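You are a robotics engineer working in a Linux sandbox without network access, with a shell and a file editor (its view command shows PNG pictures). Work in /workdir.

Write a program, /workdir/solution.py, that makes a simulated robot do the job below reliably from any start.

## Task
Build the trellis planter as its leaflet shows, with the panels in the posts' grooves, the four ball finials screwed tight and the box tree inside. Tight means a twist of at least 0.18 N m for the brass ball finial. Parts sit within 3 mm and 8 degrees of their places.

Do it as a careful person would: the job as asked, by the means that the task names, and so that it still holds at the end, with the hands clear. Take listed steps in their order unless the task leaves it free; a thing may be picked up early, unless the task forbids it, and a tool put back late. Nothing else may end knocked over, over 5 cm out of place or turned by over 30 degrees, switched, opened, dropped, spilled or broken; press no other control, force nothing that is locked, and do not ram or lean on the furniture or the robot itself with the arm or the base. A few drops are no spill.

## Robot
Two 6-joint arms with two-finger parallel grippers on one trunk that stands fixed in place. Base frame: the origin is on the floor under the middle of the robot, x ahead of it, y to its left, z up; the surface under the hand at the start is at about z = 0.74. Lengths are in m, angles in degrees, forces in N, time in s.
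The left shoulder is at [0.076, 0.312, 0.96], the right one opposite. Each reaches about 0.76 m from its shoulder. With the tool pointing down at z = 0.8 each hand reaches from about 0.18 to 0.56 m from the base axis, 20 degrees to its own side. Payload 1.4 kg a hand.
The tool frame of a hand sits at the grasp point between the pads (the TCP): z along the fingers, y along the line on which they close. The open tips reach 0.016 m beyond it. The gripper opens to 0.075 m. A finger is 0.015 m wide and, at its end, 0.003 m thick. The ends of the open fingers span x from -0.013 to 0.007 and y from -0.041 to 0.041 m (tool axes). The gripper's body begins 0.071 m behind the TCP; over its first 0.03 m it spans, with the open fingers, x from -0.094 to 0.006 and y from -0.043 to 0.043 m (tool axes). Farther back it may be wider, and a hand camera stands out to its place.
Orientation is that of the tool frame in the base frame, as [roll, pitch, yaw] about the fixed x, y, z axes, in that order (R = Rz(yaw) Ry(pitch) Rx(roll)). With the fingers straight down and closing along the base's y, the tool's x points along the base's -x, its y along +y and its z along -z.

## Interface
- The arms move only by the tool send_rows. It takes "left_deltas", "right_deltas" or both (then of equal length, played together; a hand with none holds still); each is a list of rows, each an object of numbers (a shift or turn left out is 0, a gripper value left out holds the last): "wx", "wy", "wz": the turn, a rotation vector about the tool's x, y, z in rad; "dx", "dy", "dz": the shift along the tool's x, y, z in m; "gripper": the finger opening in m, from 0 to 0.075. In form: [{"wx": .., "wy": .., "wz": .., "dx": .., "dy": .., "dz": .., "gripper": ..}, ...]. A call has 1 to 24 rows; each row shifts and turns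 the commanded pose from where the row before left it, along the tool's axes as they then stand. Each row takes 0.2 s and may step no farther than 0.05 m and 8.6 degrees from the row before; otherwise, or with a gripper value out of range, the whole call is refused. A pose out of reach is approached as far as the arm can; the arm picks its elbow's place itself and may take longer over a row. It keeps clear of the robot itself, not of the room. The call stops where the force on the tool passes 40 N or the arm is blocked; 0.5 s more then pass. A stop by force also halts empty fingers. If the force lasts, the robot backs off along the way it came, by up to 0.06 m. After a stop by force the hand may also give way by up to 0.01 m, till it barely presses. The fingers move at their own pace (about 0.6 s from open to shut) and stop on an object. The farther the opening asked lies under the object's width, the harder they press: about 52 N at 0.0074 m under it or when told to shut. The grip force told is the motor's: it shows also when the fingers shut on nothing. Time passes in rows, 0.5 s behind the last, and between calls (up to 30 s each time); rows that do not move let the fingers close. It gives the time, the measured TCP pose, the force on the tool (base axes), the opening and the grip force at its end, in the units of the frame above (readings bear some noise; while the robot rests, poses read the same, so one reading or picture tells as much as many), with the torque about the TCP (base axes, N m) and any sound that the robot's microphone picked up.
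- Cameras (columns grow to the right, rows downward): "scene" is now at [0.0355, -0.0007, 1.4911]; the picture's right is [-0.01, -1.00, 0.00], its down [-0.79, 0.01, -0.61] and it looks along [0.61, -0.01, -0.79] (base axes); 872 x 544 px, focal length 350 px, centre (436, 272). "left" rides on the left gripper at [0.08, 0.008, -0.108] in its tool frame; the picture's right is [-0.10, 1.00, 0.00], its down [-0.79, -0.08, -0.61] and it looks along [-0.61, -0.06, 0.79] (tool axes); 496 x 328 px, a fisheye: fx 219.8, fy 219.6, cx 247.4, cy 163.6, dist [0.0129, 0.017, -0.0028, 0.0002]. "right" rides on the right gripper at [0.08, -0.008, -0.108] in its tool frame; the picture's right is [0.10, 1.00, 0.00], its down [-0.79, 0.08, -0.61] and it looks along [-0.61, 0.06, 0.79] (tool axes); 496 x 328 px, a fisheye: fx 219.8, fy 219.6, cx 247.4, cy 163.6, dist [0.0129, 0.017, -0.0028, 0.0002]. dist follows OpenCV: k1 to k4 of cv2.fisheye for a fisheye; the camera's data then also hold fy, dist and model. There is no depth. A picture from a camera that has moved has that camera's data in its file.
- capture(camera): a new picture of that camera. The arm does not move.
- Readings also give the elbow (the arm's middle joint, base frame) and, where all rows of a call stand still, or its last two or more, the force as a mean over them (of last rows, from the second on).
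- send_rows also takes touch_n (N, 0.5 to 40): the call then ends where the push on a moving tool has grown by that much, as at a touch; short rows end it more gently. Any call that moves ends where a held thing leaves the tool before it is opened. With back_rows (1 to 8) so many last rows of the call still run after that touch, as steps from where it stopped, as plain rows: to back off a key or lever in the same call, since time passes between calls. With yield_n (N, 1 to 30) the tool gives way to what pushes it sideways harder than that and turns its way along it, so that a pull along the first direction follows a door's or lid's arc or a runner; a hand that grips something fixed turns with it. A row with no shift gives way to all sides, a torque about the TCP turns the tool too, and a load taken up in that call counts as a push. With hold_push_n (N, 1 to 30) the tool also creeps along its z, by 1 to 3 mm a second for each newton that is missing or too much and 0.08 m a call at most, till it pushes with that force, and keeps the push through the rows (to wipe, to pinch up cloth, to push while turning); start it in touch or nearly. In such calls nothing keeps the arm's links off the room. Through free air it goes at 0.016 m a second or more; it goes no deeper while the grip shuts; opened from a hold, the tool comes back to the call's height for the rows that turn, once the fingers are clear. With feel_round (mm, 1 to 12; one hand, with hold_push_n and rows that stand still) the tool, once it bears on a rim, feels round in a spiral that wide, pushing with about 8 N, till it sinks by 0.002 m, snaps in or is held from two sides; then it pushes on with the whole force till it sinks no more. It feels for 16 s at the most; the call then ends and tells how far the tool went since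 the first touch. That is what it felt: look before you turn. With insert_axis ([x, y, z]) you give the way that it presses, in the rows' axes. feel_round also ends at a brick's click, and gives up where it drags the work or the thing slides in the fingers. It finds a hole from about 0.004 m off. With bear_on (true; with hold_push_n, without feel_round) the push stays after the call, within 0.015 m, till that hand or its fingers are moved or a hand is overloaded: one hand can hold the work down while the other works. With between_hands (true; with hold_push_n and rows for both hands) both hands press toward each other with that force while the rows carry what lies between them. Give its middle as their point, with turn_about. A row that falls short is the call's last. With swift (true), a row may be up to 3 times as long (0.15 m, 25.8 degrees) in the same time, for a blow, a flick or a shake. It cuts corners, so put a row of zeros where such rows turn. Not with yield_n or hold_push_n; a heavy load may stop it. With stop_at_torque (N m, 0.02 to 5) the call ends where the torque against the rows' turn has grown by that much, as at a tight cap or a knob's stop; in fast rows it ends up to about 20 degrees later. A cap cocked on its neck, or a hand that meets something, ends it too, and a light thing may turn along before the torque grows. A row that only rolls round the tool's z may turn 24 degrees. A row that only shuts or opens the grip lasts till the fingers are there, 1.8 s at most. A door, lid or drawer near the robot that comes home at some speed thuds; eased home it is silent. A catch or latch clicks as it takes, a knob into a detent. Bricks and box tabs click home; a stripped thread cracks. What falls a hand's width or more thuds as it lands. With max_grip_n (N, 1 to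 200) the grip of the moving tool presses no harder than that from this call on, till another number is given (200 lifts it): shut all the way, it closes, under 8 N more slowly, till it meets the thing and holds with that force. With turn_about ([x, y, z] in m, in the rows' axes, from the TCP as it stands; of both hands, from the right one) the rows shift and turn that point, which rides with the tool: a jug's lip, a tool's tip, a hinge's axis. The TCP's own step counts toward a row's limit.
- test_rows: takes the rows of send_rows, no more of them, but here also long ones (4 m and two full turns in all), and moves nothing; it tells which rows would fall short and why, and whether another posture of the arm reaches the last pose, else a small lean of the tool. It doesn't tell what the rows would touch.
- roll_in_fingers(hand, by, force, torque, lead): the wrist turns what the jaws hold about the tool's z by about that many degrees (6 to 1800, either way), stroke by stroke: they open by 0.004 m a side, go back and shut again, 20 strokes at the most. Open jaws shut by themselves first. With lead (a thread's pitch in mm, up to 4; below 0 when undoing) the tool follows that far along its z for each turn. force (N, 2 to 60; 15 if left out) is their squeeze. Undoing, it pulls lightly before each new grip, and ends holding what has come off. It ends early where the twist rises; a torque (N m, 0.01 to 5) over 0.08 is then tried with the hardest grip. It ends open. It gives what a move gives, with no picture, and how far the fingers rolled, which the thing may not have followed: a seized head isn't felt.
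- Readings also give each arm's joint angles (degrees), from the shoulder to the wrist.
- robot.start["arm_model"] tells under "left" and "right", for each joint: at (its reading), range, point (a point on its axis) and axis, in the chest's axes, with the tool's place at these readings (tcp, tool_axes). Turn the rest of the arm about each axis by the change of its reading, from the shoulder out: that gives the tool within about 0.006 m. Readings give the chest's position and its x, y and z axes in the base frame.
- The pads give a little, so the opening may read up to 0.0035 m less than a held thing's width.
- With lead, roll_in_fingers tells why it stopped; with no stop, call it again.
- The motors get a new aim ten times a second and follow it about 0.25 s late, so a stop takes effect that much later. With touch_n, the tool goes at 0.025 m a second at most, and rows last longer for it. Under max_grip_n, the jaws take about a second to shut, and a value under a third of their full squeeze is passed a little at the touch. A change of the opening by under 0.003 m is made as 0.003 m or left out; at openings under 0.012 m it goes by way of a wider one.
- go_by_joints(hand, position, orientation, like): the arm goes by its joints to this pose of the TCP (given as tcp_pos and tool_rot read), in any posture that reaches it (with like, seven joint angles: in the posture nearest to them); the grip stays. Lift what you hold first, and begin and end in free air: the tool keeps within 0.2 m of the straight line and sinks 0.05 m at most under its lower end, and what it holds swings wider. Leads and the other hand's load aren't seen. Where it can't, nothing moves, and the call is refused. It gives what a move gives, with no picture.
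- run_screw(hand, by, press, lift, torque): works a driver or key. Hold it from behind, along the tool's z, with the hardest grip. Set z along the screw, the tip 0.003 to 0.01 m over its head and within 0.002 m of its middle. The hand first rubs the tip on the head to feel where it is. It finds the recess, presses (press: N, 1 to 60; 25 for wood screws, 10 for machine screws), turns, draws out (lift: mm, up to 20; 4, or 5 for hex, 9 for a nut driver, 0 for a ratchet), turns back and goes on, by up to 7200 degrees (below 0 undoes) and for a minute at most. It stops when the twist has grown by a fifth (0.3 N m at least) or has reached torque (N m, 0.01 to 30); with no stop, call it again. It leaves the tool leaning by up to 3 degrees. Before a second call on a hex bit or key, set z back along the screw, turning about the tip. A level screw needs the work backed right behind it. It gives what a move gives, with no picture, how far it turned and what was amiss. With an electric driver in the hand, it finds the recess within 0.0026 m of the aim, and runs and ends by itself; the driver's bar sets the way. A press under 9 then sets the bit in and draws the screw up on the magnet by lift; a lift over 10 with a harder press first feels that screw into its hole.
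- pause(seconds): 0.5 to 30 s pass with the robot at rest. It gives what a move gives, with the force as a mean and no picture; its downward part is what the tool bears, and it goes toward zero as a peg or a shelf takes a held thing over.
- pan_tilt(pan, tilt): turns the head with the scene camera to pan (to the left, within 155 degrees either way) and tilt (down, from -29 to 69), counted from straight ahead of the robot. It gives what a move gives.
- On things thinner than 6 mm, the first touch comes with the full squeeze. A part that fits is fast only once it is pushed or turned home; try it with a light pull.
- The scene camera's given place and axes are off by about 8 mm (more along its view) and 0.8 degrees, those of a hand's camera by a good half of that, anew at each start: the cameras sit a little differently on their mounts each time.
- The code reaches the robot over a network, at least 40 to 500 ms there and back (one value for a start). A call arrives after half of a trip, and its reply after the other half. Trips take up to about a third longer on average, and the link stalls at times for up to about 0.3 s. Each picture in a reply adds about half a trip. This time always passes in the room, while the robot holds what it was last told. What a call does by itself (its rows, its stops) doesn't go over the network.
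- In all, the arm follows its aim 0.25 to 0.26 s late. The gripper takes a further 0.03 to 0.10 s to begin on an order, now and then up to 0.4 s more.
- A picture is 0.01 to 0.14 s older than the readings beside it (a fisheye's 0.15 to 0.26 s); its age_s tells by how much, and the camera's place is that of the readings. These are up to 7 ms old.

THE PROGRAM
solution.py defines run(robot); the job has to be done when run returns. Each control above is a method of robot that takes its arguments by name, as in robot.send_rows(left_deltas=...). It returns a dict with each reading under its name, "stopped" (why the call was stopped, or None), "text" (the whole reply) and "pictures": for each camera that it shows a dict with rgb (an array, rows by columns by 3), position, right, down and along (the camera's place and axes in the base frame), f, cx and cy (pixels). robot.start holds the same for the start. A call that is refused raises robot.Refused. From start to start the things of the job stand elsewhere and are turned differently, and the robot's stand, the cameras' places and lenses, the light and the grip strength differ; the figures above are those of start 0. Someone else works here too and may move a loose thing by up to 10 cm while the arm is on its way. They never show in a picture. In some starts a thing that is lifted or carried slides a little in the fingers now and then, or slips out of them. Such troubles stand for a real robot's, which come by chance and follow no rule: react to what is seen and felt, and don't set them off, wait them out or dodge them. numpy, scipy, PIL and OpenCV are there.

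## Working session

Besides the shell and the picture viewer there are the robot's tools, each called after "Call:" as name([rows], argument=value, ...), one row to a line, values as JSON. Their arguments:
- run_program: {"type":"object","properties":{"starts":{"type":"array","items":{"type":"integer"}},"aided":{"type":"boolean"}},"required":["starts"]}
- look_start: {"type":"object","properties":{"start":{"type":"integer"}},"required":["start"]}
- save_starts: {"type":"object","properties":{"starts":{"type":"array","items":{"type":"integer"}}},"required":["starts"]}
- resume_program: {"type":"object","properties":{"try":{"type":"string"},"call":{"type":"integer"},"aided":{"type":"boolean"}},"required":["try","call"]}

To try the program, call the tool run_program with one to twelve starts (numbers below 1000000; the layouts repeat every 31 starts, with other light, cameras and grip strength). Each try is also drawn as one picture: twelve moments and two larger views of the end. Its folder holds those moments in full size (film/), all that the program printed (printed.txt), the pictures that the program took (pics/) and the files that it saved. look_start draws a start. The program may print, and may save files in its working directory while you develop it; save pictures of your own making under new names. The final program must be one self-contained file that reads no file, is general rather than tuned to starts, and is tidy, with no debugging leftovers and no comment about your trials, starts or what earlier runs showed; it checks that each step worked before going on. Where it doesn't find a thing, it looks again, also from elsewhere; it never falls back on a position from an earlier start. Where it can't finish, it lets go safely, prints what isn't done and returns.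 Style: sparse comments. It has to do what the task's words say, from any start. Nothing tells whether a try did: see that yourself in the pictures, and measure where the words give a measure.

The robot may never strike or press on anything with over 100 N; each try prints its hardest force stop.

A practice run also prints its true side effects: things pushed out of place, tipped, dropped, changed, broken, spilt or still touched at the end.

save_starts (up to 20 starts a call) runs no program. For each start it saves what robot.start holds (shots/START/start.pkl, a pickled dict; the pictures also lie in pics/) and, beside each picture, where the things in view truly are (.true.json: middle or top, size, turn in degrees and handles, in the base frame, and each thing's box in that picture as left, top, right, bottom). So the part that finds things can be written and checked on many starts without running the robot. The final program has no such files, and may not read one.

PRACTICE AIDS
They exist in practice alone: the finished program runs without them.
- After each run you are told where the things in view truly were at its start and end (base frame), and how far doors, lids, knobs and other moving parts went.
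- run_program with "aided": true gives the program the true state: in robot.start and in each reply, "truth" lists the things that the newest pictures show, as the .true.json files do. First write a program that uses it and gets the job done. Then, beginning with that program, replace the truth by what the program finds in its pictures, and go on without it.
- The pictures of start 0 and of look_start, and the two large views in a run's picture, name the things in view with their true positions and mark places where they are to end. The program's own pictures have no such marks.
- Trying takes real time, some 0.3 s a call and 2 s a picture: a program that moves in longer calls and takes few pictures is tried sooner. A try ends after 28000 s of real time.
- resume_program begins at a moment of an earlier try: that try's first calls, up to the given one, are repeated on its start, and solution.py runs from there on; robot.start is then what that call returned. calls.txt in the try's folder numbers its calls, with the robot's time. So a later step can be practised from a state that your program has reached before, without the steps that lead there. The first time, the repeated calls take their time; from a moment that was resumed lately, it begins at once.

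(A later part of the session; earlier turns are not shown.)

```bash
cd /workdir; ls; wc -l src/*.py; for d in runs/031_*; do echo "== $d"; grep -n '!!\|TROUBLE' $d/log.txt | cut -c1-220 | head -20; done
```

```text
dev
kin.py
old
pics
runs
shots
solution.py
src
start0
tools.py
v
  170 src/a_geometry.py
  254 src/b_shapes.py
  342 src/c_estimate.py
  218 src/d_arm.py
   75 src/e_survey.py
  257 src/f_cell.py
  293 src/g_search.py
  445 src/h_build.py
 2054 total
== runs/031_start68
449:   !! 517 roll_in_fingers None ['fingers rolled: 228.0', 'strokes: 4']
453:   !! 524 roll_in_fingers None ['fingers rolled: 594.0', 'strokes: 7']
457:   !! 532 roll_in_fingers None ['fingers rolled: 640.0', 'strokes: 5']
462:   !! 539 roll_in_fingers None ['fingers rolled: 529.0', 'strokes: 7']
466:   !! 546 roll_in_fingers the twist at the wrist rose to the torque asked for ['fingers rolled: 134.0', 'strokes: 5', 'stopped: the twist at the wrist rose to the torque asked for']
470:   !! 552 roll_in_fingers the twist at the wrist rose to the torque asked for ['fingers rolled: 3.0', 'strokes: 2', 'stopped: the twist at the wrist rose to the torque asked for']
476:   !! 561 roll_in_fingers None ['fingers rolled: 833.0', 'strokes: 7']
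480:   !! 567 roll_in_fingers None ['fingers rolled: 747.0', 'strokes: 8']
484:   !! 573 roll_in_fingers None ['fingers rolled: 461.0', 'strokes: 6']
488:   !! 580 roll_in_fingers the twist at the wrist rose to the torque asked for ['fingers rolled: 114.0', 'strokes: 4', 'stopped: the twist at the wrist rose to the torque asked for']
492:   !! 586 roll_in_fingers the twist at the wrist rose to the torque asked for ['fingers rolled: 4.0', 'strokes: 2', 'stopped: the twist at the wrist rose to the torque asked for']
498:   !! 596 roll_in_fingers None ['fingers rolled: 781.0', 'strokes: 7']
502:   !! 602 roll_in_fingers None ['fingers rolled: 791.0', 'strokes: 8']
506:   !! 608 roll_in_fingers the twist at the wrist rose to the torque asked for ['fingers rolled: 489.0', 'strokes: 8', 'stopped: the twist at the wrist rose to the torque asked for']
510:   !! 614 roll_in_fingers the twist at the wrist rose to the torque asked for ['fingers rolled: 17.0', 'strokes: 2', 'stopped: the twist at the wrist rose to the torque asked for']
516:   !! 623 roll_in_fingers None ['fingers rolled: 728.0', 'strokes: 8']
520:   !! 629 roll_in_fingers None ['fingers rolled: 640.0', 'strokes: 5']
524:   !! 636 roll_in_fingers None ['fingers rolled: 640.0', 'strokes: 5']
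528:   !! 643 roll_in_fingers the twist at the wrist rose to the torque asked for ['fingers rolled: 145.0', 'strokes: 4', 'stopped: the twist at the wrist rose to the torque asked for']
532:   !! 649 roll_in_fingers the twist at the wrist rose to the torque asked for ['fingers rolled: 3.0', 'strokes: 2', 'stopped: the twist at the wrist rose to the torque asked for']
== runs/031_start69
231:   !! 295 send_rows None ['right hand out of reach, approached as far as the arm can: row 6 (row 6: the arm would meet the other arm; short by 0.027 m and 4.0 degrees)']
232:TROUBLE fetch_panel/6 the arm was stopped on its way call 296
248:   !! 298 send_rows None ['left hand out of reach, approached as far as the arm can: row 2 (row 2: the arm would meet the other arm; short by 0.006 m and 0.0 degrees)']
249:   !! 301 send_rows None ['left hand out of reach, approached as far as the arm can: row 1 (row 1: the arm would meet the other arm; short by 0.007 m and 1.0 degrees)']
250:TROUBLE regroup/6 the arm was stopped on its way call 302
266:   !! 304 send_rows None ['left hand out of reach, approached as far as the arm can: row 1 (row 1: the arm would meet the other arm; short by 0.014 m and 1.0 degrees)']
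267:   !! REFUSED go_by_joints it found no way there; nothing moved
268:   !! 306 send_rows None ['left hand out of reach, approached as far as the arm can: row 1 (row 1: the arm would meet the other arm; short by 0.015 m and 2.0 degrees)']
269:   !! REFUSED go_by_joints it found no way there; nothing moved
270:TROUBLE regroup/6 the arm was stopped on its way call 306
286:   !! 308 send_rows None ['left hand out of reach, approached as far as the arm can: row 1 (row 1: the arm would meet the other arm; short by 0.018 m and 2.0 degrees)']
287:   !! REFUSED go_by_joints it found no way there; nothing moved
288:   !! 310 send_rows None ['left hand out of reach, approached as far as the arm can: row 1 (row 1: the arm would meet the other arm; short by 0.015 m and 2.0 degrees)']
289:   !! REFUSED go_by_joints it found no way there; nothing moved
290:TROUBLE regroup/6 the arm was stopped on its way call 310
306:   !! 312 send_rows None ['left hand out of reach, approached as far as the arm can: row 1 (row 1: the arm would meet the other arm; short by 0.018 m and 2.0 degrees)']
307:   !! REFUSED go_by_joints it found no way there; nothing moved
308:   !! 314 send_rows None ['left hand out of reach, approached as far as the arm can: row 1 (row 1: the arm would meet the other arm; short by 0.015 m and 2.0 degrees)']
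309:   !! REFUSED go_by_joints it found no way there; nothing moved
310:TROUBLE regroup/6 the arm was stopped on its way call 314
== runs/031_start70
154:TROUBLE fetch_post/3 the fingers do not get round the post call 227
293:   !! 355 send_rows None ["right hand out of reach, approached as far as the arm can: row 22 (row 22: the arm would meet the robot's body; short by 0.005 m and 1.0 degrees)", 'the right forearm leant on something, up
294:   !! 356 go_by_joints None ['the right forearm leant on something, up to 15 N']
295:TROUBLE slide_in/6 the arm was stopped on its way call 356
529:   !! 574 roll_in_fingers None ['fingers rolled: 606.0', 'strokes: 5']
533:   !! 581 roll_in_fingers None ['fingers rolled: 640.0', 'strokes: 5']
537:   !! 588 roll_in_fingers None ['fingers rolled: 427.0', 'strokes: 4']
541:   !! 595 roll_in_fingers the twist at the wrist rose to the torque asked for ['fingers rolled: 504.0', 'strokes: 9', 'stopped: the twist at the wrist rose to the torque asked for']
545:   !! 601 roll_in_fingers the twist at the wrist rose to the torque asked for ['fingers rolled: 21.0', 'strokes: 2', 'stopped: the twist at the wrist rose to the torque asked for']
551:   !! 611 roll_in_fingers None ['fingers rolled: 931.0', 'strokes: 7']
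555:   !! 617 roll_in_fingers None ['fingers rolled: 1000.0', 'strokes: 7']
559:   !! 623 roll_in_fingers the twist at the wrist rose to the torque asked for ['fingers rolled: 267.0', 'strokes: 4', 'stopped: the twist at the wrist rose to the torque asked for']
563:   !! 629 roll_in_fingers the twist at the wrist rose to the torque asked for ['fingers rolled: 4.0', 'strokes: 2', 'stopped: the twist at the wrist rose to the torque asked for']
569:   !! 640 roll_in_fingers None ['fingers rolled: 1000.0', 'strokes: 7']
573:   !! 646 roll_in_fingers the grip shut on nothing ['fingers rolled: 820.0', 'strokes: 6', 'stopped: the grip shut on nothing']
577:   !! 653 roll_in_fingers the twist at the wrist rose to the torque asked for ['fingers rolled: 317.0', 'strokes: 6', 'stopped: the twist at the wrist rose to the torque asked for']
581:   !! 659 roll_in_fingers the twist at the wrist rose to the torque asked for ['fingers rolled: 4.0', 'strokes: 2', 'stopped: the twist at the wrist rose to the torque asked for']
587:   !! 668 roll_in_fingers None ['fingers rolled: 1000.0', 'strokes: 7']
591:   !! 674 roll_in_fingers None ['fingers rolled: 1000.0', 'strokes: 7']
595:   !! 680 roll_in_fingers the twist at the wrist rose to the torque asked for ['fingers rolled: 224.0', 'strokes: 4', 'stopped: the twist at the wrist rose to the torque asked for']
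== runs/031_start71
234:   !! 281 send_rows None ["right hand out of reach, approached as far as the arm can: row 22 (row 22: the arm would meet the robot's body; short by 0.012 m and 3.0 degrees)"]
235:TROUBLE slide_in/5 the arm was stopped on its way call 282
257:   !! 292 send_rows None ["right hand out of reach, approached as far as the arm can: row 22 (row 22: the arm would meet the robot's body; short by 0.011 m and 2.0 degrees)"]
258:TROUBLE slide_in/5 the arm was stopped on its way call 293
280:   !! 301 send_rows None ["right hand out of reach, approached as far as the arm can: row 22 (row 22: the arm would meet the robot's body; short by 0.011 m and 2.0 degrees)"]
281:TROUBLE slide_in/5 the arm was stopped on its way call 302
303:TROUBLE set_down/5 neither hand can get at it call 311
324:TROUBLE set_down/5 neither hand can get at it call 316
345:TROUBLE set_down/5 neither hand can get at it call 323
366:TROUBLE set_down/5 neither hand can get at it call 328
387:TROUBLE set_down/5 neither hand can get at it call 335
408:TROUBLE set_down/5 neither hand can get at it call 340
429:TROUBLE set_down/5 neither hand can get at it call 347
450:TROUBLE set_down/5 neither hand can get at it call 352
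471:TROUBLE set_down/5 neither hand can get at it call 359
== runs/031_start72
307:   !! 311 send_rows None ["right hand out of reach, approached as far as the arm can: row 22 (row 22: the arm would meet the robot's body; short by 0.016 m and 3.0 degrees)"]
308:   !! REFUSED go_by_joints it found no way there; nothing moved
309:TROUBLE slide_in/5 the arm was stopped on its way call 311
331:   !! 321 send_rows None ["right hand out of reach, approached as far as the arm can: row 22 (row 22: the arm would meet the robot's body; short by 0.009 m and 2.0 degrees)"]
332:TROUBLE slide_in/5 the arm was stopped on its way call 322
498:TROUBLE slide_in/6 the panel does not sit in its place call 430
771:TROUBLE slide_in/6 the panel does not go in call 557
969:TROUBLE slide_in/6 the panel does not go in call 660
1172:TROUBLE slide_in/6 the panel does not go in call 763
1318:TROUBLE fetch_panel/6 neither hand can get at it call 812
1496:TROUBLE fetch_panel/6 neither hand can get at it call 848
1591:TROUBLE fetch_panel/6 neither hand can get at it call 880
== runs/031_start73
199:   !! 253 send_rows None ["right hand out of reach, approached as far as the arm can: row 22 (row 22: the arm would meet the robot's body; short by 0.008 m and 2.0 degrees)", 'the right forearm leant on something, up
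200:   !! 254 go_by_joints None ['the right forearm leant on something, up to 6 N']
201:TROUBLE slide_in/5 the arm was stopped on its way call 254
484:   !! 510 roll_in_fingers None ['fingers rolled: 1000.0', 'strokes: 7']
488:   !! 516 roll_in_fingers None ['fingers rolled: 1000.0', 'strokes: 7']
492:   !! 522 roll_in_fingers the twist at the wrist rose to the torque asked for ['fingers rolled: 212.0', 'strokes: 4', 'stopped: the twist at the wrist rose to the torque asked for']
496:   !! 528 roll_in_fingers the twist at the wrist rose to the torque asked for ['fingers rolled: 3.0', 'strokes: 2', 'stopped: the twist at the wrist rose to the torque asked for']
502:   !! 537 roll_in_fingers None ['fingers rolled: 582.0', 'strokes: 7']
506:   !! 544 roll_in_fingers the grip shut on nothing ['fingers rolled: 247.0', 'strokes: 3', 'stopped: the grip shut on nothing']
510:   !! 550 roll_in_fingers the arm has no room for the strokes ['fingers rolled: 283.0', 'strokes: 6', 'stopped: the arm has no room for the strokes']
514:   !! 557 roll_in_fingers None ['fingers rolled: 750.0', 'strokes: 6']
518:   !! 564 roll_in_fingers the twist at the wrist rose to the torque asked for ['fingers rolled: 360.0', 'strokes: 5', 'stopped: the twist at the wrist rose to the torque asked for']
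522:   !! 571 roll_in_fingers the twist at the wrist rose to the torque asked for ['fingers rolled: 42.0', 'strokes: 2', 'stopped: the twist at the wrist rose to the torque asked for']
528:   !! 582 roll_in_fingers None ['fingers rolled: 1000.0', 'strokes: 7']
532:   !! 588 roll_in_fingers None ['fingers rolled: 640.0', 'strokes: 5']
536:   !! 595 roll_in_fingers the twist at the wrist rose to the torque asked for ['fingers rolled: 609.0', 'strokes: 6', 'stopped: the twist at the wrist rose to the torque asked for']
540:   !! 601 roll_in_fingers the twist at the wrist rose to the torque asked for ['fingers rolled: 127.0', 'strokes: 4', 'stopped: the twist at the wrist rose to the torque asked for']
544:   !! 607 roll_in_fingers the twist at the wrist rose to the torque asked for ['fingers rolled: 127.0', 'strokes: 4', 'stopped: the twist at the wrist rose to the torque asked for']
548:   !! 613 roll_in_fingers the twist at the wrist rose to the torque asked for ['fingers rolled: 30.0', 'strokes: 2', 'stopped: the twist at the wrist rose to the torque asked for']
554:   !! 622 roll_in_fingers None ['fingers rolled: 831.0', 'strokes: 7']
== runs/031_start74
271:   !! 294 send_rows None ["right hand out of reach, approached as far as the arm can: row 23 (row 23: the arm would meet the robot's body; short by 0.008 m and 2.0 degrees)"]
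272:TROUBLE slide_in/5 the arm was stopped on its way call 295
294:   !! 305 send_rows None ["right hand out of reach, approached as far as the arm can: row 23 (row 23: the arm would meet the robot's body; short by 0.008 m and 2.0 degrees)", 'the right forearm leant on something, up
295:TROUBLE slide_in/5 the arm was stopped on its way call 306
528:   !! 529 roll_in_fingers None ['fingers rolled: 748.0', 'strokes: 6']
532:   !! 537 roll_in_fingers the grip shut on nothing ['fingers rolled: 280.0', 'strokes: 3', 'stopped: the grip shut on nothing']
536:   !! 543 roll_in_fingers None ['fingers rolled: 722.0', 'strokes: 7']
540:   !! 550 roll_in_fingers the twist at the wrist rose to the torque asked for ['fingers rolled: 470.0', 'strokes: 7', 'stopped: the twist at the wrist rose to the torque asked for']
544:   !! 556 roll_in_fingers the twist at the wrist rose to the torque asked for ['fingers rolled: 3.0', 'strokes: 2', 'stopped: the twist at the wrist rose to the torque asked for']
550:   !! 565 roll_in_fingers None ['fingers rolled: 1012.0', 'strokes: 8']
554:   !! 571 roll_in_fingers None ['fingers rolled: 1000.0', 'strokes: 7']
558:   !! 577 roll_in_fingers the twist at the wrist rose to the torque asked for ['fingers rolled: 185.0', 'strokes: 4', 'stopped: the twist at the wrist rose to the torque asked for']
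562:   !! 583 roll_in_fingers the twist at the wrist rose to the torque asked for ['fingers rolled: 3.0', 'strokes: 2', 'stopped: the twist at the wrist rose to the torque asked for']
568:   !! 594 roll_in_fingers None ['fingers rolled: 677.0', 'strokes: 9']
572:   !! 601 roll_in_fingers None ['fingers rolled: 601.0', 'strokes: 9']
576:   !! 607 roll_in_fingers None ['fingers rolled: 571.0', 'strokes: 8']
580:   !! 613 roll_in_fingers the twist at the wrist rose to the torque asked for ['fingers rolled: 185.0', 'strokes: 4', 'stopped: the twist at the wrist rose to the torque asked for']
584:   !! 619 roll_in_fingers the twist at the wrist rose to the torque asked for ['fingers rolled: 4.0', 'strokes: 2', 'stopped: the twist at the wrist rose to the torque asked for']
590:   !! 628 roll_in_fingers None ['fingers rolled: 717.0', 'strokes: 8']
594:   !! 634 roll_in_fingers None ['fingers rolled: 716.0', 'strokes: 9']
== runs/031_start75
207:   !! 256 send_rows None ["right hand out of reach, approached as far as the arm can: row 22 (row 22: the arm would meet the robot's body; short by 0.003 m and 1.0 degrees)", 'the right forearm leant on something, up
208:   !! 257 go_by_joints None ['the right forearm leant on something, up to 16 N']
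209:TROUBLE slide_in/5 the arm was stopped on its way call 257
231:   !! 267 send_rows None ["right hand out of reach, approached as far as the arm can: row 23 (row 23: the arm would meet the robot's body; short by 0.009 m and 2.0 degrees)", 'the right forearm leant on something, up
232:   !! 268 go_by_joints None ['the right forearm leant on something, up to 15 N']
233:TROUBLE slide_in/5 the arm was stopped on its way call 268
461:   !! 491 roll_in_fingers None ['fingers rolled: 820.0', 'strokes: 6']
465:   !! 497 roll_in_fingers None ['fingers rolled: 1000.0', 'strokes: 7']
469:   !! 503 roll_in_fingers the twist at the wrist rose to the torque asked for ['fingers rolled: 430.0', 'strokes: 5', 'stopped: the twist at the wrist rose to the torque asked for']
473:   !! 509 roll_in_fingers the twist at the wrist rose to the torque asked for ['fingers rolled: 3.0', 'strokes: 2', 'stopped: the twist at the wrist rose to the torque asked for']
479:   !! 518 roll_in_fingers None ['fingers rolled: 640.0', 'strokes: 5']
483:   !! 525 roll_in_fingers None ['fingers rolled: 427.0', 'strokes: 4']
487:   !! 532 roll_in_fingers None ['fingers rolled: 581.0', 'strokes: 6']
491:   !! 539 roll_in_fingers None ['fingers rolled: 411.0', 'strokes: 4']
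495:   !! 548 roll_in_fingers the twist at the wrist rose to the torque asked for ['fingers rolled: 198.0', 'strokes: 4', 'stopped: the twist at the wrist rose to the torque asked for']
499:   !! 555 roll_in_fingers the twist at the wrist rose to the torque asked for ['fingers rolled: 3.0', 'strokes: 2', 'stopped: the twist at the wrist rose to the torque asked for']
505:   !! 565 roll_in_fingers None ['fingers rolled: 1000.0', 'strokes: 7']
509:   !! 571 roll_in_fingers None ['fingers rolled: 1000.0', 'strokes: 7']
513:   !! 577 roll_in_fingers the twist at the wrist rose to the torque asked for ['fingers rolled: 225.0', 'strokes: 4', 'stopped: the twist at the wrist rose to the torque asked for']
517:   !! 583 roll_in_fingers the twist at the wrist rose to the torque asked for ['fingers rolled: 22.0', 'strokes: 2', 'stopped: the twist at the wrist rose to the torque asked for']
== runs/031_start76
224:   !! 276 send_rows None ['right hand out of reach, approached as far as the arm can: row 5 (row 5: the arm would meet the other arm; short by 0.006 m and 1.0 degrees)']
225:TROUBLE fetch_panel/6 the arm was stopped on its way call 277
462:   !! 489 roll_in_fingers None ['fingers rolled: 1000.0', 'strokes: 7']
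466:   !! 495 roll_in_fingers None ['fingers rolled: 1000.0', 'strokes: 7']
470:   !! 501 roll_in_fingers the twist at the wrist rose to the torque asked for ['fingers rolled: 211.0', 'strokes: 4', 'stopped: the twist at the wrist rose to the torque asked for']
474:   !! 507 roll_in_fingers the twist at the wrist rose to the torque asked for ['fingers rolled: 42.0', 'strokes: 2', 'stopped: the twist at the wrist rose to the torque asked for']
480:   !! 518 roll_in_fingers the arm has no room for the strokes ['fingers rolled: 287.0', 'strokes: 6', 'stopped: the arm has no room for the strokes']
484:   !! 525 roll_in_fingers the arm has no room for the strokes ['fingers rolled: 139.0', 'strokes: 5', 'stopped: the arm has no room for the strokes']
488:   !! 533 roll_in_fingers None ['fingers rolled: 221.0', 'strokes: 5']
492:   !! 542 roll_in_fingers None ['fingers rolled: 375.0', 'strokes: 8']
496:   !! 549 roll_in_fingers None ['fingers rolled: 247.0', 'strokes: 4']
500:   !! 556 roll_in_fingers None ['fingers rolled: 341.0', 'strokes: 5']
504:   !! 563 roll_in_fingers None ['fingers rolled: 342.0', 'strokes: 6']
508:   !! 570 roll_in_fingers None ['fingers rolled: 219.0', 'strokes: 5']
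512:   !! 578 roll_in_fingers the arm has no room for the strokes ['fingers rolled: 140.0', 'strokes: 5', 'stopped: the arm has no room for the strokes']
516:   !! 585 roll_in_fingers the twist at the wrist rose to the torque asked for ['fingers rolled: 12.0', 'strokes: 2', 'stopped: the twist at the wrist rose to the torque asked for']
520:   !! 593 roll_in_fingers the twist at the wrist rose to the torque asked for ['fingers rolled: 4.0', 'strokes: 2', 'stopped: the twist at the wrist rose to the torque asked for']
526:   !! 603 roll_in_fingers None ['fingers rolled: 1000.0', 'strokes: 7']
530:   !! 609 roll_in_fingers None ['fingers rolled: 1000.0', 'strokes: 7']
534:   !! 615 roll_in_fingers the twist at the wrist rose to the torque asked for ['fingers rolled: 210.0', 'strokes: 5', 'stopped: the twist at the wrist rose to the torque asked for']
== runs/031_start77
237:   !! 270 send_rows None ["right hand out of reach, approached as far as the arm can: row 22 (row 22: the arm would meet the robot's body; short by 0.008 m and 2.0 degrees)", 'the right forearm leant on something, up
238:   !! 271 go_by_joints None ['the right forearm leant on something, up to 10 N']
239:TROUBLE slide_in/5 the arm was stopped on its way call 271
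261:   !! 281 send_rows None ["right hand out of reach, approached as far as the arm can: row 22 (row 22: the arm would meet the robot's body; short by 0.006 m and 1.0 degrees)", 'the right forearm leant on something, up
262:   !! 282 go_by_joints None ['the right forearm leant on something, up to 10 N']
263:TROUBLE slide_in/5 the arm was stopped on its way call 282
285:   !! 290 send_rows None ["right hand out of reach, approached as far as the arm can: row 22 (row 22: the arm would meet the robot's body; short by 0.007 m and 1.0 degrees)", 'the right forearm leant on something, up
286:   !! 291 go_by_joints None ['the right forearm leant on something, up to 10 N']
287:TROUBLE slide_in/5 the arm was stopped on its way call 291
372:TROUBLE stand_up/5 the panel lies flat, too wide for the fingers call 326
483:   !! 384 send_rows None ['right hand out of reach, approached as far as the arm can: row 8 (row 8: the arm would meet the other arm; short by 0.008 m and 2.0 degrees)']
484:TROUBLE fetch_panel/6 the arm was stopped on its way call 385
564:TROUBLE stand_up/6 the panel lies flat, too wide for the fingers call 406
658:TROUBLE stand_up/7 the panel lies flat, too wide for the fingers call 464
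730:TROUBLE stand_up/7 the panel lies flat, too wide for the fingers call 485
803:TROUBLE stand_up/7 the panel lies flat, too wide for the fingers call 505
868:TROUBLE stand_up/7 the panel lies flat, too wide for the fingers call 527
935:TROUBLE stand_up/7 the panel lies flat, too wide for the fingers call 550
1007:TROUBLE stand_up/7 the panel lies flat, too wide for the fingers call 575
1079:TROUBLE stand_up/7 the panel lies flat, too wide for the fingers call 594
== runs/031_start78
235:   !! 286 send_rows None ['right hand out of reach, approached as far as the arm can: row 6 (row 6: the arm would meet the other arm; short by 0.011 m and 2.0 degrees)']
236:TROUBLE fetch_panel/6 the arm was stopped on its way call 287
409:   !! 453 send_rows stopped in row 9 (right hand): the held thing left the tool; the commanded pose is now the measured one ['stopped in row 9 (right hand): the held thing left the tool; the commanded pose is now the
410:TROUBLE fetch_finial/11 the finial slipped out of the fingers call 454
541:   !! 513 send_rows stopped in row 7 (right hand): the held thing left the tool; the commanded pose is now the measured one ['stopped in row 7 (right hand): the held thing left the tool; the commanded pose is now the
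542:TROUBLE thread_on/12 the finial slipped out of the fingers call 514
865:   !! 658 roll_in_fingers None ['fingers rolled: 922.0', 'strokes: 8']
869:   !! 664 roll_in_fingers None ['fingers rolled: 751.0', 'strokes: 7']
873:   !! 670 roll_in_fingers the twist at the wrist rose to the torque asked for ['fingers rolled: 495.0', 'strokes: 7', 'stopped: the twist at the wrist rose to the torque asked for']
877:   !! 676 roll_in_fingers the twist at the wrist rose to the torque asked for ['fingers rolled: 33.0', 'strokes: 2', 'stopped: the twist at the wrist rose to the torque asked for']
883:   !! 686 roll_in_fingers None ['fingers rolled: 760.0', 'strokes: 7']
887:   !! 693 roll_in_fingers None ['fingers rolled: 664.0', 'strokes: 7']
891:   !! 701 roll_in_fingers None ['fingers rolled: 761.0', 'strokes: 8']
895:   !! 707 roll_in_fingers the twist at the wrist rose to the torque asked for ['fingers rolled: 48.0', 'strokes: 2', 'stopped: the twist at the wrist rose to the torque asked for']
899:   !! 714 roll_in_fingers the twist at the wrist rose to the torque asked for ['fingers rolled: 3.0', 'strokes: 2', 'stopped: the twist at the wrist rose to the torque asked for']
905:   !! 724 roll_in_fingers None ['fingers rolled: 820.0', 'strokes: 6']
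909:   !! 730 roll_in_fingers the twist at the wrist rose to the torque asked for ['fingers rolled: 541.0', 'strokes: 6', 'stopped: the twist at the wrist rose to the torque asked for']
913:   !! 736 roll_in_fingers the twist at the wrist rose to the torque asked for ['fingers rolled: 541.0', 'strokes: 6', 'stopped: the twist at the wrist rose to the torque asked for']
917:   !! 742 roll_in_fingers the twist at the wrist rose to the torque asked for ['fingers rolled: 166.0', 'strokes: 4', 'stopped: the twist at the wrist rose to the torque asked for']
921:   !! 748 roll_in_fingers the twist at the wrist rose to the torque asked for ['fingers rolled: 132.0', 'strokes: 4', 'stopped: the twist at the wrist rose to the torque asked for']
== runs/031_start79
205:   !! 265 send_rows None ["right hand out of reach, approached as far as the arm can: row 23 (row 23: the arm would meet the robot's body; short by 0.004 m and 1.0 degrees)"]
206:TROUBLE slide_in/5 the arm was stopped on its way call 266
228:   !! 276 send_rows None ["right hand out of reach, approached as far as the arm can: row 22 (row 22: the arm would meet the robot's body; short by 0.003 m and 1.0 degrees)"]
229:TROUBLE slide_in/5 the arm was stopped on its way call 277
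281:   !! 306 send_rows None ['right hand out of reach, approached as far as the arm can: row 7 (row 7: the arm would meet the other arm; short by 0.004 m and 0.0 degrees)']
282:TROUBLE fetch_panel/6 the arm was stopped on its way call 307
584:   !! 551 roll_in_fingers None ['fingers rolled: 1010.0', 'strokes: 7']
588:   !! 559 roll_in_fingers None ['fingers rolled: 1010.0', 'strokes: 7']
592:   !! 568 roll_in_fingers the twist at the wrist rose to the torque asked for ['fingers rolled: 247.0', 'strokes: 4', 'stopped: the twist at the wrist rose to the torque asked for']
596:   !! 574 roll_in_fingers the twist at the wrist rose to the torque asked for ['fingers rolled: 3.0', 'strokes: 2', 'stopped: the twist at the wrist rose to the torque asked for']
602:   !! 586 roll_in_fingers None ['fingers rolled: 461.0', 'strokes: 5']
606:   !! 593 roll_in_fingers None ['fingers rolled: 336.0', 'strokes: 4']
610:   !! 600 roll_in_fingers None ['fingers rolled: 358.0', 'strokes: 5']
614:   !! 607 roll_in_fingers None ['fingers rolled: 581.0', 'strokes: 6']
618:   !! 615 roll_in_fingers the grip shut on nothing ['fingers rolled: 227.0', 'strokes: 3', 'stopped: the grip shut on nothing']
622:   !! 621 roll_in_fingers None ['fingers rolled: 280.0', 'strokes: 4']
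626:   !! 629 roll_in_fingers the twist at the wrist rose to the torque asked for ['fingers rolled: 80.0', 'strokes: 2', 'stopped: the twist at the wrist rose to the torque asked for']
630:   !! 636 roll_in_fingers the twist at the wrist rose to the torque asked for ['fingers rolled: 39.0', 'strokes: 2', 'stopped: the twist at the wrist rose to the torque asked for']
636:   !! 645 roll_in_fingers None ['fingers rolled: 1010.0', 'strokes: 7']
640:   !! 651 roll_in_fingers the twist at the wrist rose to the torque asked for ['fingers rolled: 897.0', 'strokes: 8', 'stopped: the twist at the wrist rose to the torque asked for']
```

```bash
cd /workdir; cat src/d_arm.py; cat src/a_geometry.py
```

```text
# ---------------------------------------------------------------- arms

class Trouble(Exception):
    """A step could not be done."""


class OutOfReach(Trouble):
    """No way to do a step was found."""


FRICTION = np.array([0.4, 1.25, 0.95, 0.8, 0.7, 0.62])
STIFFNESS = np.array([80.0, 80, 80, 10, 10, 10])
BACKLASH = np.array([0.13, 0.08, 0.08, 0.05, 0.05, 0.1])
JOINT_DOUBT = np.array([1.0, 1.2, 1.4, 1.6, 1.4, 2.0])
JOINT_PLAY = np.array([0.08, 0.12, 0.15, 0.2, 0.15, 0.2])
ROW_KEYS = ('dx', 'dy', 'dz', 'wx', 'wy', 'wz')
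FULL_OPENING = 75 * MM
THREAD_PITCH = 1 * MM
WIDTHS = {'base': 8 * MM, 'post': 24 * MM, 'panel': 6 * MM, 'rim': 27 * MM, 'finial': 26 * MM, 'tree': 54 * MM}


def read_pose(reply, side):
    rotation = Rotation.from_euler('xyz', reply[side + '_tool_rot'], degrees=True)
    return pose_of(rotation.as_matrix(), reply[side + '_tcp_pos'])


class Arm:
    """One arm, moved in true poses: it allows for the joints' errors, friction and sag."""

    def __init__(self, robot, side, estimate):
        self.robot, self.side, self.estimate = robot, side, estimate
        self.errors = estimate.forget(JointErrors(None, self), JOINT_DOUBT)
        self.tool = estimate.forget(JointErrors(self.errors, self), JOINT_PLAY)
        mount = inv(read_pose(robot.start, side)) @ camera_pose(robot.start['pictures'][side])
        self.camera = estimate.forget(Frame(self.tool, mount), doubt((3.5, 3.5, 5.5), 0.4))
        shapes = [finger_shapes(mirror) for mirror in (1, -1)]
        self.outlines = [Frame(self.tool, np.eye(4), edges) for edges, _ in shapes]
        self.fingers = [Frame(self.tool, np.eye(4), bulk) for _, bulk in shapes]
        self.bulk = [*self.fingers, Frame(self.tool, np.eye(4), hand_shape())]
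        self.housing = Frame(self.tool, mount, CAMERA_HOUSING)
        self.palm = Frame(self.tool, np.eye(4), pivot=(-3 * MM, 0, 7 * MM))
        self.reading = inverse(side, read_pose(robot.start, side))[0]
        self.slack, self.sag, self.friction = np.zeros(6), np.zeros(6), FRICTION.copy()
        self.command, self.held, self.errand, self.tries, self.load = None, None, None, 0, 0.0
        self.take(robot.start)

    @property
    def joints(self):
        return self.reading + self.slack + self.errors.local + self.tool.local

    @property
    def pose(self):
        return forward(self.side, self.joints)

    @property
    def hold(self):
        """The tool's pose in the frame of the part that it holds."""
        return inv(self.palm.local @ self.held.local)

    @property
    def has_dropped(self):
        return self.held is not None and self.gap < WIDTHS[self.held.kind] / 3

    def solve(self, pose):
        q, margin = inverse(self.side, pose)
        return q, min(margin, joint_room(q - self.errors.local))

    def margin(self, pose):
        return self.solve(pose)[1]

    def take(self, reply, through=()):
        """Takes in a reply's readings; `through` are the readings passed on the way."""
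        way = np.diff([self.reading, *through, inverse(self.side, read_pose(reply, self.side))[0]], axis=0)
        for step in way:
            self.slack = np.clip(self.slack - step, -BACKLASH, BACKLASH)
        self.reading = self.reading + way.sum(0)
        keep = np.exp(-np.abs(way).sum() / 60)
        self.tool.local = self.tool.local * keep
        self.estimate.forget(self.tool, JOINT_PLAY * np.sqrt(1 - keep ** 2), keep)
        self.estimate.loosen(self.errors, np.full(6, 0.04 * np.sqrt(1 - keep ** 2)))
        self.gap = reply[self.side + '_finger_gap']
        for finger, mirror in zip(self.outlines + self.fingers, (1, -1, 1, -1)):
            finger.local = shift(y=mirror * self.gap / 2)

    def droop(self, q):
        """How far above these joint angles the motors must aim to hold the arm and its load there."""
        if not self.load:
            return self.sag
        centre = apply(forward(self.side, q) @ inv(self.pose), self.held.at)
        return self.sag + np.degrees(9.81 * self.load * joint_twists(self.side, q, centre)[2] / STIFFNESS)

    def drag(self, q):
        """How far friction holds each joint back; at the shoulder it grows with the reach."""
        reach = np.linalg.norm((forward(self.side, q)[:3, 3] - shoulder(self.side))[:2])
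        return self.friction * [1, 0.4 + 2 * reach, 1, 1, 1, 1]

    def resync(self):
        """Sets the commanded pose, which a stop leaves unknown, to where the arm is."""
        pose = forward(self.side, self.reading + self.droop(self.joints))
        position = pose[:3, 3].round(4)
        angles = Rotation.from_matrix(pose[:3, :3]).as_euler('xyz', degrees=True).round(1)
        self.command = forward(self.side, self.reading)
        with suppress(self.robot.Refused):
            self.take(self.robot.go_by_joints(hand=self.side, position=position.tolist(), orientation=angles.tolist()))
            self.command = pose_of(Rotation.from_euler('xyz', angles, degrees=True).as_matrix(), position)

    def send(self, aims, opening=None, through=()):
        """Plays one row for each joint aim. Returns whether all of them ran."""
        if self.command is None:
            self.resync()
        rows = []
        for aim in aims:
            goal = forward(self.side, aim)
            distance, angle = apart(self.command, goal)
            for left in range(int(max(distance / 0.048, angle / 8.3)) + 1, 0, -1):
                step = (step_between(self.command, goal) / left).round(4)
                self.command = self.command @ step_pose(step)
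                rows.append(dict(zip(ROW_KEYS, step.tolist())))
        if opening is not None:
            rows[0]['gripper'] = opening
        for first in range(0, len(rows), 24):
            reply = self.robot.send_rows(**{self.side + '_deltas': rows[first:first + 24]})
            if reply['stopped'] or cut_short(reply):
                self.take(reply)
                self.resync()
                return False
        self.take(reply, through)
        return True

    def follow(self, path, opening=None, free=True, lead=0.0):
        """Moves through true joint angles, one row each. In free air it learns from where it ends."""
        path = np.vstack([self.joints, path]) - self.errors.local - self.tool.local
        speed = np.diff(path, axis=0)
        pace = np.abs(speed).max(1, keepdims=True)
        way = np.clip(speed / (pace + 1e-6) * pace.sum() / 0.1, -1, 1)
        readings = path[1:] + way * BACKLASH - (1 - np.abs(way)) * self.slack
        aims = [q + sense * self.drag(q) + self.droop(q) + lead for q, sense in zip(readings, way)]
        done = self.send(aims + [aims[-1]] * 2 + [readings[-1] + self.droop(readings[-1])], opening, readings[:-3])
        moving = np.abs(speed[-8:].sum(0)) > 0.8
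        if self.has_dropped:
            raise Trouble(f'the {self.held.kind} slipped out of the fingers')
        if free and not done:
            raise Trouble('the arm was stopped on its way')
        if free:
            error = np.clip(readings[-1] - self.reading, -1.5, 1.5) * moving
            self.friction = np.clip(self.friction + 0.08 * error * way[-1], 0.6 * FRICTION, 1.5 * FRICTION)
            self.sag += 0.15 * error
        return done

    def line(self, *poses, speed=0.02, **options):
        """Moves along straight lines; `speed` is the longest row."""
        path, start = [], self.pose
        for goal in poses:
            distance, angle = apart(start, goal)
            path += [between(start, goal, share) for share in eased(max(distance / speed, angle / (250 * speed)))]
            start = goal
        solved = [self.solve(pose) for pose in path]
        if min(margin for _, margin in solved) < min(0.0, self.margin(self.pose)):
            raise Trouble('a pose is out of reach')
        return self.follow([q for q, _ in solved], **options)

    def settle(self, goal):
        """Moves to a pose at which the hand may touch something. Returns how far from it it stays."""
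        for _ in range(3):
            if not self.line(goal, free=False) or not 2 * MM < apart(self.pose, goal)[0] < 9 * MM:
                break
        return apart(self.pose, goal)[0]

    def rise(self, height, **options):
        """Goes straight up, as far as the reach allows."""
        goals = [shift(z=z) @ self.pose for z in np.linspace(height, 0, 8)]
        self.line(next(goal for goal in goals if self.margin(goal) >= min(self.margin(self.pose), 2) - 1e-6), **options)

    def swing(self, goal, **options):
        """Moves straight in joint space."""
        start, (end, margin) = self.joints, self.solve(goal)
        if margin < 0:
            raise Trouble('a pose is out of reach')
        distance, angle = apart(self.pose, goal)
        rows = max(distance / 0.03, angle / 6.5, np.abs(end - start).max() / 7)
        return self.follow([start + share * (end - start) for share in eased(rows)], **options)

    def haul(self, pose, lead):
        """Pulls a load along the table, aiming ahead by `lead`. Returns the lead that it should have had."""
        self.line(pose, speed=0.01, free=False, lead=lead)
        lead = np.clip(lead + 0.8 * (inverse(self.side, pose)[0] - self.joints), -7, 7)
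        self.relax()
        return lead

    def relax(self):
        """Stops pressing on whatever the hand touches."""
        return self.send([self.reading + self.droop(self.joints)])

    def grip(self, opening, force=200):
        rows = {self.side + '_deltas': [{'gripper': float(opening)}]}
        self.take(self.robot.send_rows(max_grip_n=force, **rows))

    def roll(self, degrees, torque):
        """Turns what lies between the jaws clockwise. Returns how far, and whether it met that torque."""
        reply = self.robot.roll_in_fingers(hand=self.side, by=degrees, force=20, torque=torque,
                                           lead=np.sign(degrees) * THREAD_PITCH / MM)
        self.take(reply)
        self.resync()
        return reply['fingers rolled'], 'rose to the torque' in reply['text']


def eased(rows):
    """Shares of a move, row by row, that start and end gently; `rows` is its length at full speed."""
    steps = np.r_[0.35, 0.7, np.ones(int(np.ceil(max(rows - 2.2, 0)))), 0.7, 0.35, 0.15]
    if rows < 1:
        steps = np.ones(int(4 + 3 * rows))
    return np.cumsum(steps) / steps.sum()


def cut_short(reply):
    return 'commanded pose' in reply['text'] or 'out of reach' in reply['text']
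"""Builds the trellis planter: posts, panels, top rim, finials and box tree."""
import itertools
from contextlib import suppress
from functools import partial

import cv2
import numpy as np
from scipy.linalg import block_diag
from scipy.optimize import linear_sum_assignment
from scipy.sparse.csgraph import dijkstra
from scipy.spatial import ConvexHull, KDTree
from scipy.spatial.transform import Rotation

MM = 0.001
TABLE = 0.74
UP = np.array([0.0, 0.0, 1.0])


# ---------------------------------------------------------------- poses

def unit(v):
    v = np.asarray(v, float)
    return v / np.maximum(np.linalg.norm(v, axis=-1, keepdims=True), 1e-12)


def wrap(angle, period=360.0):
    return (angle + period / 2) % period - period / 2


def shift(x=0.0, y=0.0, z=0.0):
    T = np.eye(4)
    T[:3, 3] = x, y, z
    return T


def turn(axis, degrees):
    c, s = np.cos(np.radians(degrees)), np.sin(np.radians(degrees))
    i, j = {'x': (1, 2), 'y': (2, 0), 'z': (0, 1)}[axis]
    T = np.eye(4)
    T[i, i], T[i, j], T[j, i], T[j, j] = c, -s, s, c
    return T


def pose_of(rotation, position):
    T = np.eye(4)
    T[:3, :3], T[:3, 3] = rotation, position
    return T


def inv(T):
    return pose_of(T[:3, :3].T, -T[:3, :3].T @ T[:3, 3])


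def apply(T, points):
    return np.asarray(points, float) @ T[:3, :3].T + T[:3, 3]


def step_pose(step):
    return pose_of(Rotation.from_rotvec(step[3:]).as_matrix(), step[:3])


def step_between(A, B):
    """Shift and rotation vector that lead from A to B, in A's axes."""
    D = inv(A) @ B
    return np.r_[D[:3, 3], Rotation.from_matrix(D[:3, :3]).as_rotvec()]


def apart(A, B):
    step = step_between(A, B)
    return np.linalg.norm(step[:3]), np.degrees(np.linalg.norm(step[3:]))


def between(A, B, share):
    return A @ step_pose(step_between(A, B) * share)


def standing(x, y, z, yaw=0.0):
    return shift(x, y, z) @ turn('z', yaw)


def yaw_of(T):
    return np.degrees(np.arctan2(T[1, 0] - T[0, 1], T[0, 0] + T[1, 1]))


def tilt_of(T):
    return np.degrees(np.arccos(np.clip(T[2, 2], -1, 1)))


def heading(T):
    """The yaw along which a tool points or leans."""
    return np.degrees(np.arctan2(-T[0, 1], T[1, 1]))


def pointing(yaw=0.0, lean=0.0):
    """Tool axes: fingers down, then leant so that they point out along yaw."""
    return turn('z', yaw) @ turn('y', 180 - lean)


# ---------------------------------------------------------------- arm kinematics

SIGN = {'left': 1.0, 'right': -1.0}
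JOINT_LOW = np.array([-148.0, -88, 2, -88, 2, -118])
JOINT_HIGH = np.array([173.0, 118, 175, 88, 178, 118])
UPPER_ARM, FOREARM, WRIST_LINK = 0.264, np.array([0.245, 0.0, 0.06]), 0.074
WRIST_TO_TCP = np.array([0.044, 0.0, 0.1663])
HAND_SPHERES = np.array([[80, 0, -115, 35], [-44, 45, -95, 45], [-44, -45, -95, 45], [-44, 0, -166, 65]]) * MM


def shoulder(side):
    return np.array([0.06, 0.3 * SIGN[side], 0.96])


def link_frames(side, q):
    s = SIGN[side]
    frames = [shift(*shoulder(side)) @ turn('z', -s * q[0])]
    for link in (shift(x=0.02) @ turn('y', q[1]),
                 shift(z=UPPER_ARM) @ turn('y', q[2] - 90),
                 shift(*FOREARM) @ turn('y', q[3] - 90),
                 shift(z=-WRIST_LINK) @ turn('x', s * (q[4] - 90)),
                 turn('z', s * q[5]),
                 turn('y', 180) @ shift(*WRIST_TO_TCP)):
        frames.append(frames[-1] @ link)
    return frames


def forward(side, q):
    return link_frames(side, q)[-1]


def joint_twists(side, q, about):
    """Motion of the point `about` and turn of the tool for one radian of each joint."""
    s, columns = SIGN[side], []
    for frame, axis, sign in zip(link_frames(side, q), (2, 1, 1, 1, 0, 2), (-s, 1, 1, 1, s, s)):
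        spin = sign * frame[:3, axis]
        columns.append(np.r_[np.cross(spin, about - frame[:3, 3]), spin])
    return np.array(columns).T


def inverse(side, T):
    """Joint angles for a tool pose, and their least distance from a limit (below 0: out of reach)."""
    s = SIGN[side]
    wrist = apply(T, -WRIST_TO_TCP) - shoulder(side)
    swing = np.degrees(np.arctan2(wrist[1], wrist[0]))
    M = turn('z', -swing) @ T @ turn('y', 180)
    pitch = np.arctan2(M[0, 2], M[2, 2])
    out = np.hypot(wrist[0], wrist[1]) - 0.02 + WRIST_LINK * np.sin(pitch)
    up = wrist[2] + WRIST_LINK * np.cos(pitch)
    fore = np.linalg.norm(FOREARM)
    cos_bend = (out ** 2 + up ** 2 - UPPER_ARM ** 2 - fore ** 2) / (2 * UPPER_ARM * fore)
    bend = np.arccos(np.clip(cos_bend, -1, 1))
    q2 = np.arctan2(out, up) - np.arctan2(fore * np.sin(bend), UPPER_ARM + fore * np.cos(bend))
    q3 = bend + np.arctan2(FOREARM[2], FOREARM[0])
    q = np.degrees([-s * np.radians(swing), q2, q3, pitch - q2 - q3 + np.pi,
                    np.pi / 2 - s * np.arcsin(np.clip(M[1, 2], -1, 1)), s * np.arctan2(M[1, 0], M[1, 1])])
    return q, min(joint_room(q), body_room(side, T) / MM, 100 * (1 - cos_bend) if cos_bend > 1 else np.inf)


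def joint_room(q):
    """How far joint angles stay from their limits and from a stretched elbow."""
    stretch = np.interp(q[2], (0, 13.8, 28, 46, 180), (-3, 0, 3, 16, 90))
    return min((q - JOINT_LOW).min(), (JOINT_HIGH - q).min(), stretch)


def body_room(side, T):
    """How far the hand and its camera stay from the robot's own trunk and shoulder."""
    centres = apply(T, HAND_SPHERES[:, :3])
    trunk = np.hypot(np.maximum(centres[:, 0] - 0.158, 0), np.maximum(centres[:, 2] - 0.915, 0))
    out = np.maximum(np.hypot(*(centres - shoulder(side))[:, :2].T) - 0.055, 0)
    column = np.hypot(out, np.maximum(centres[:, 2] - 1.02, 0))
    return (np.minimum(trunk, column) - HAND_SPHERES[:, 3]).min()
```

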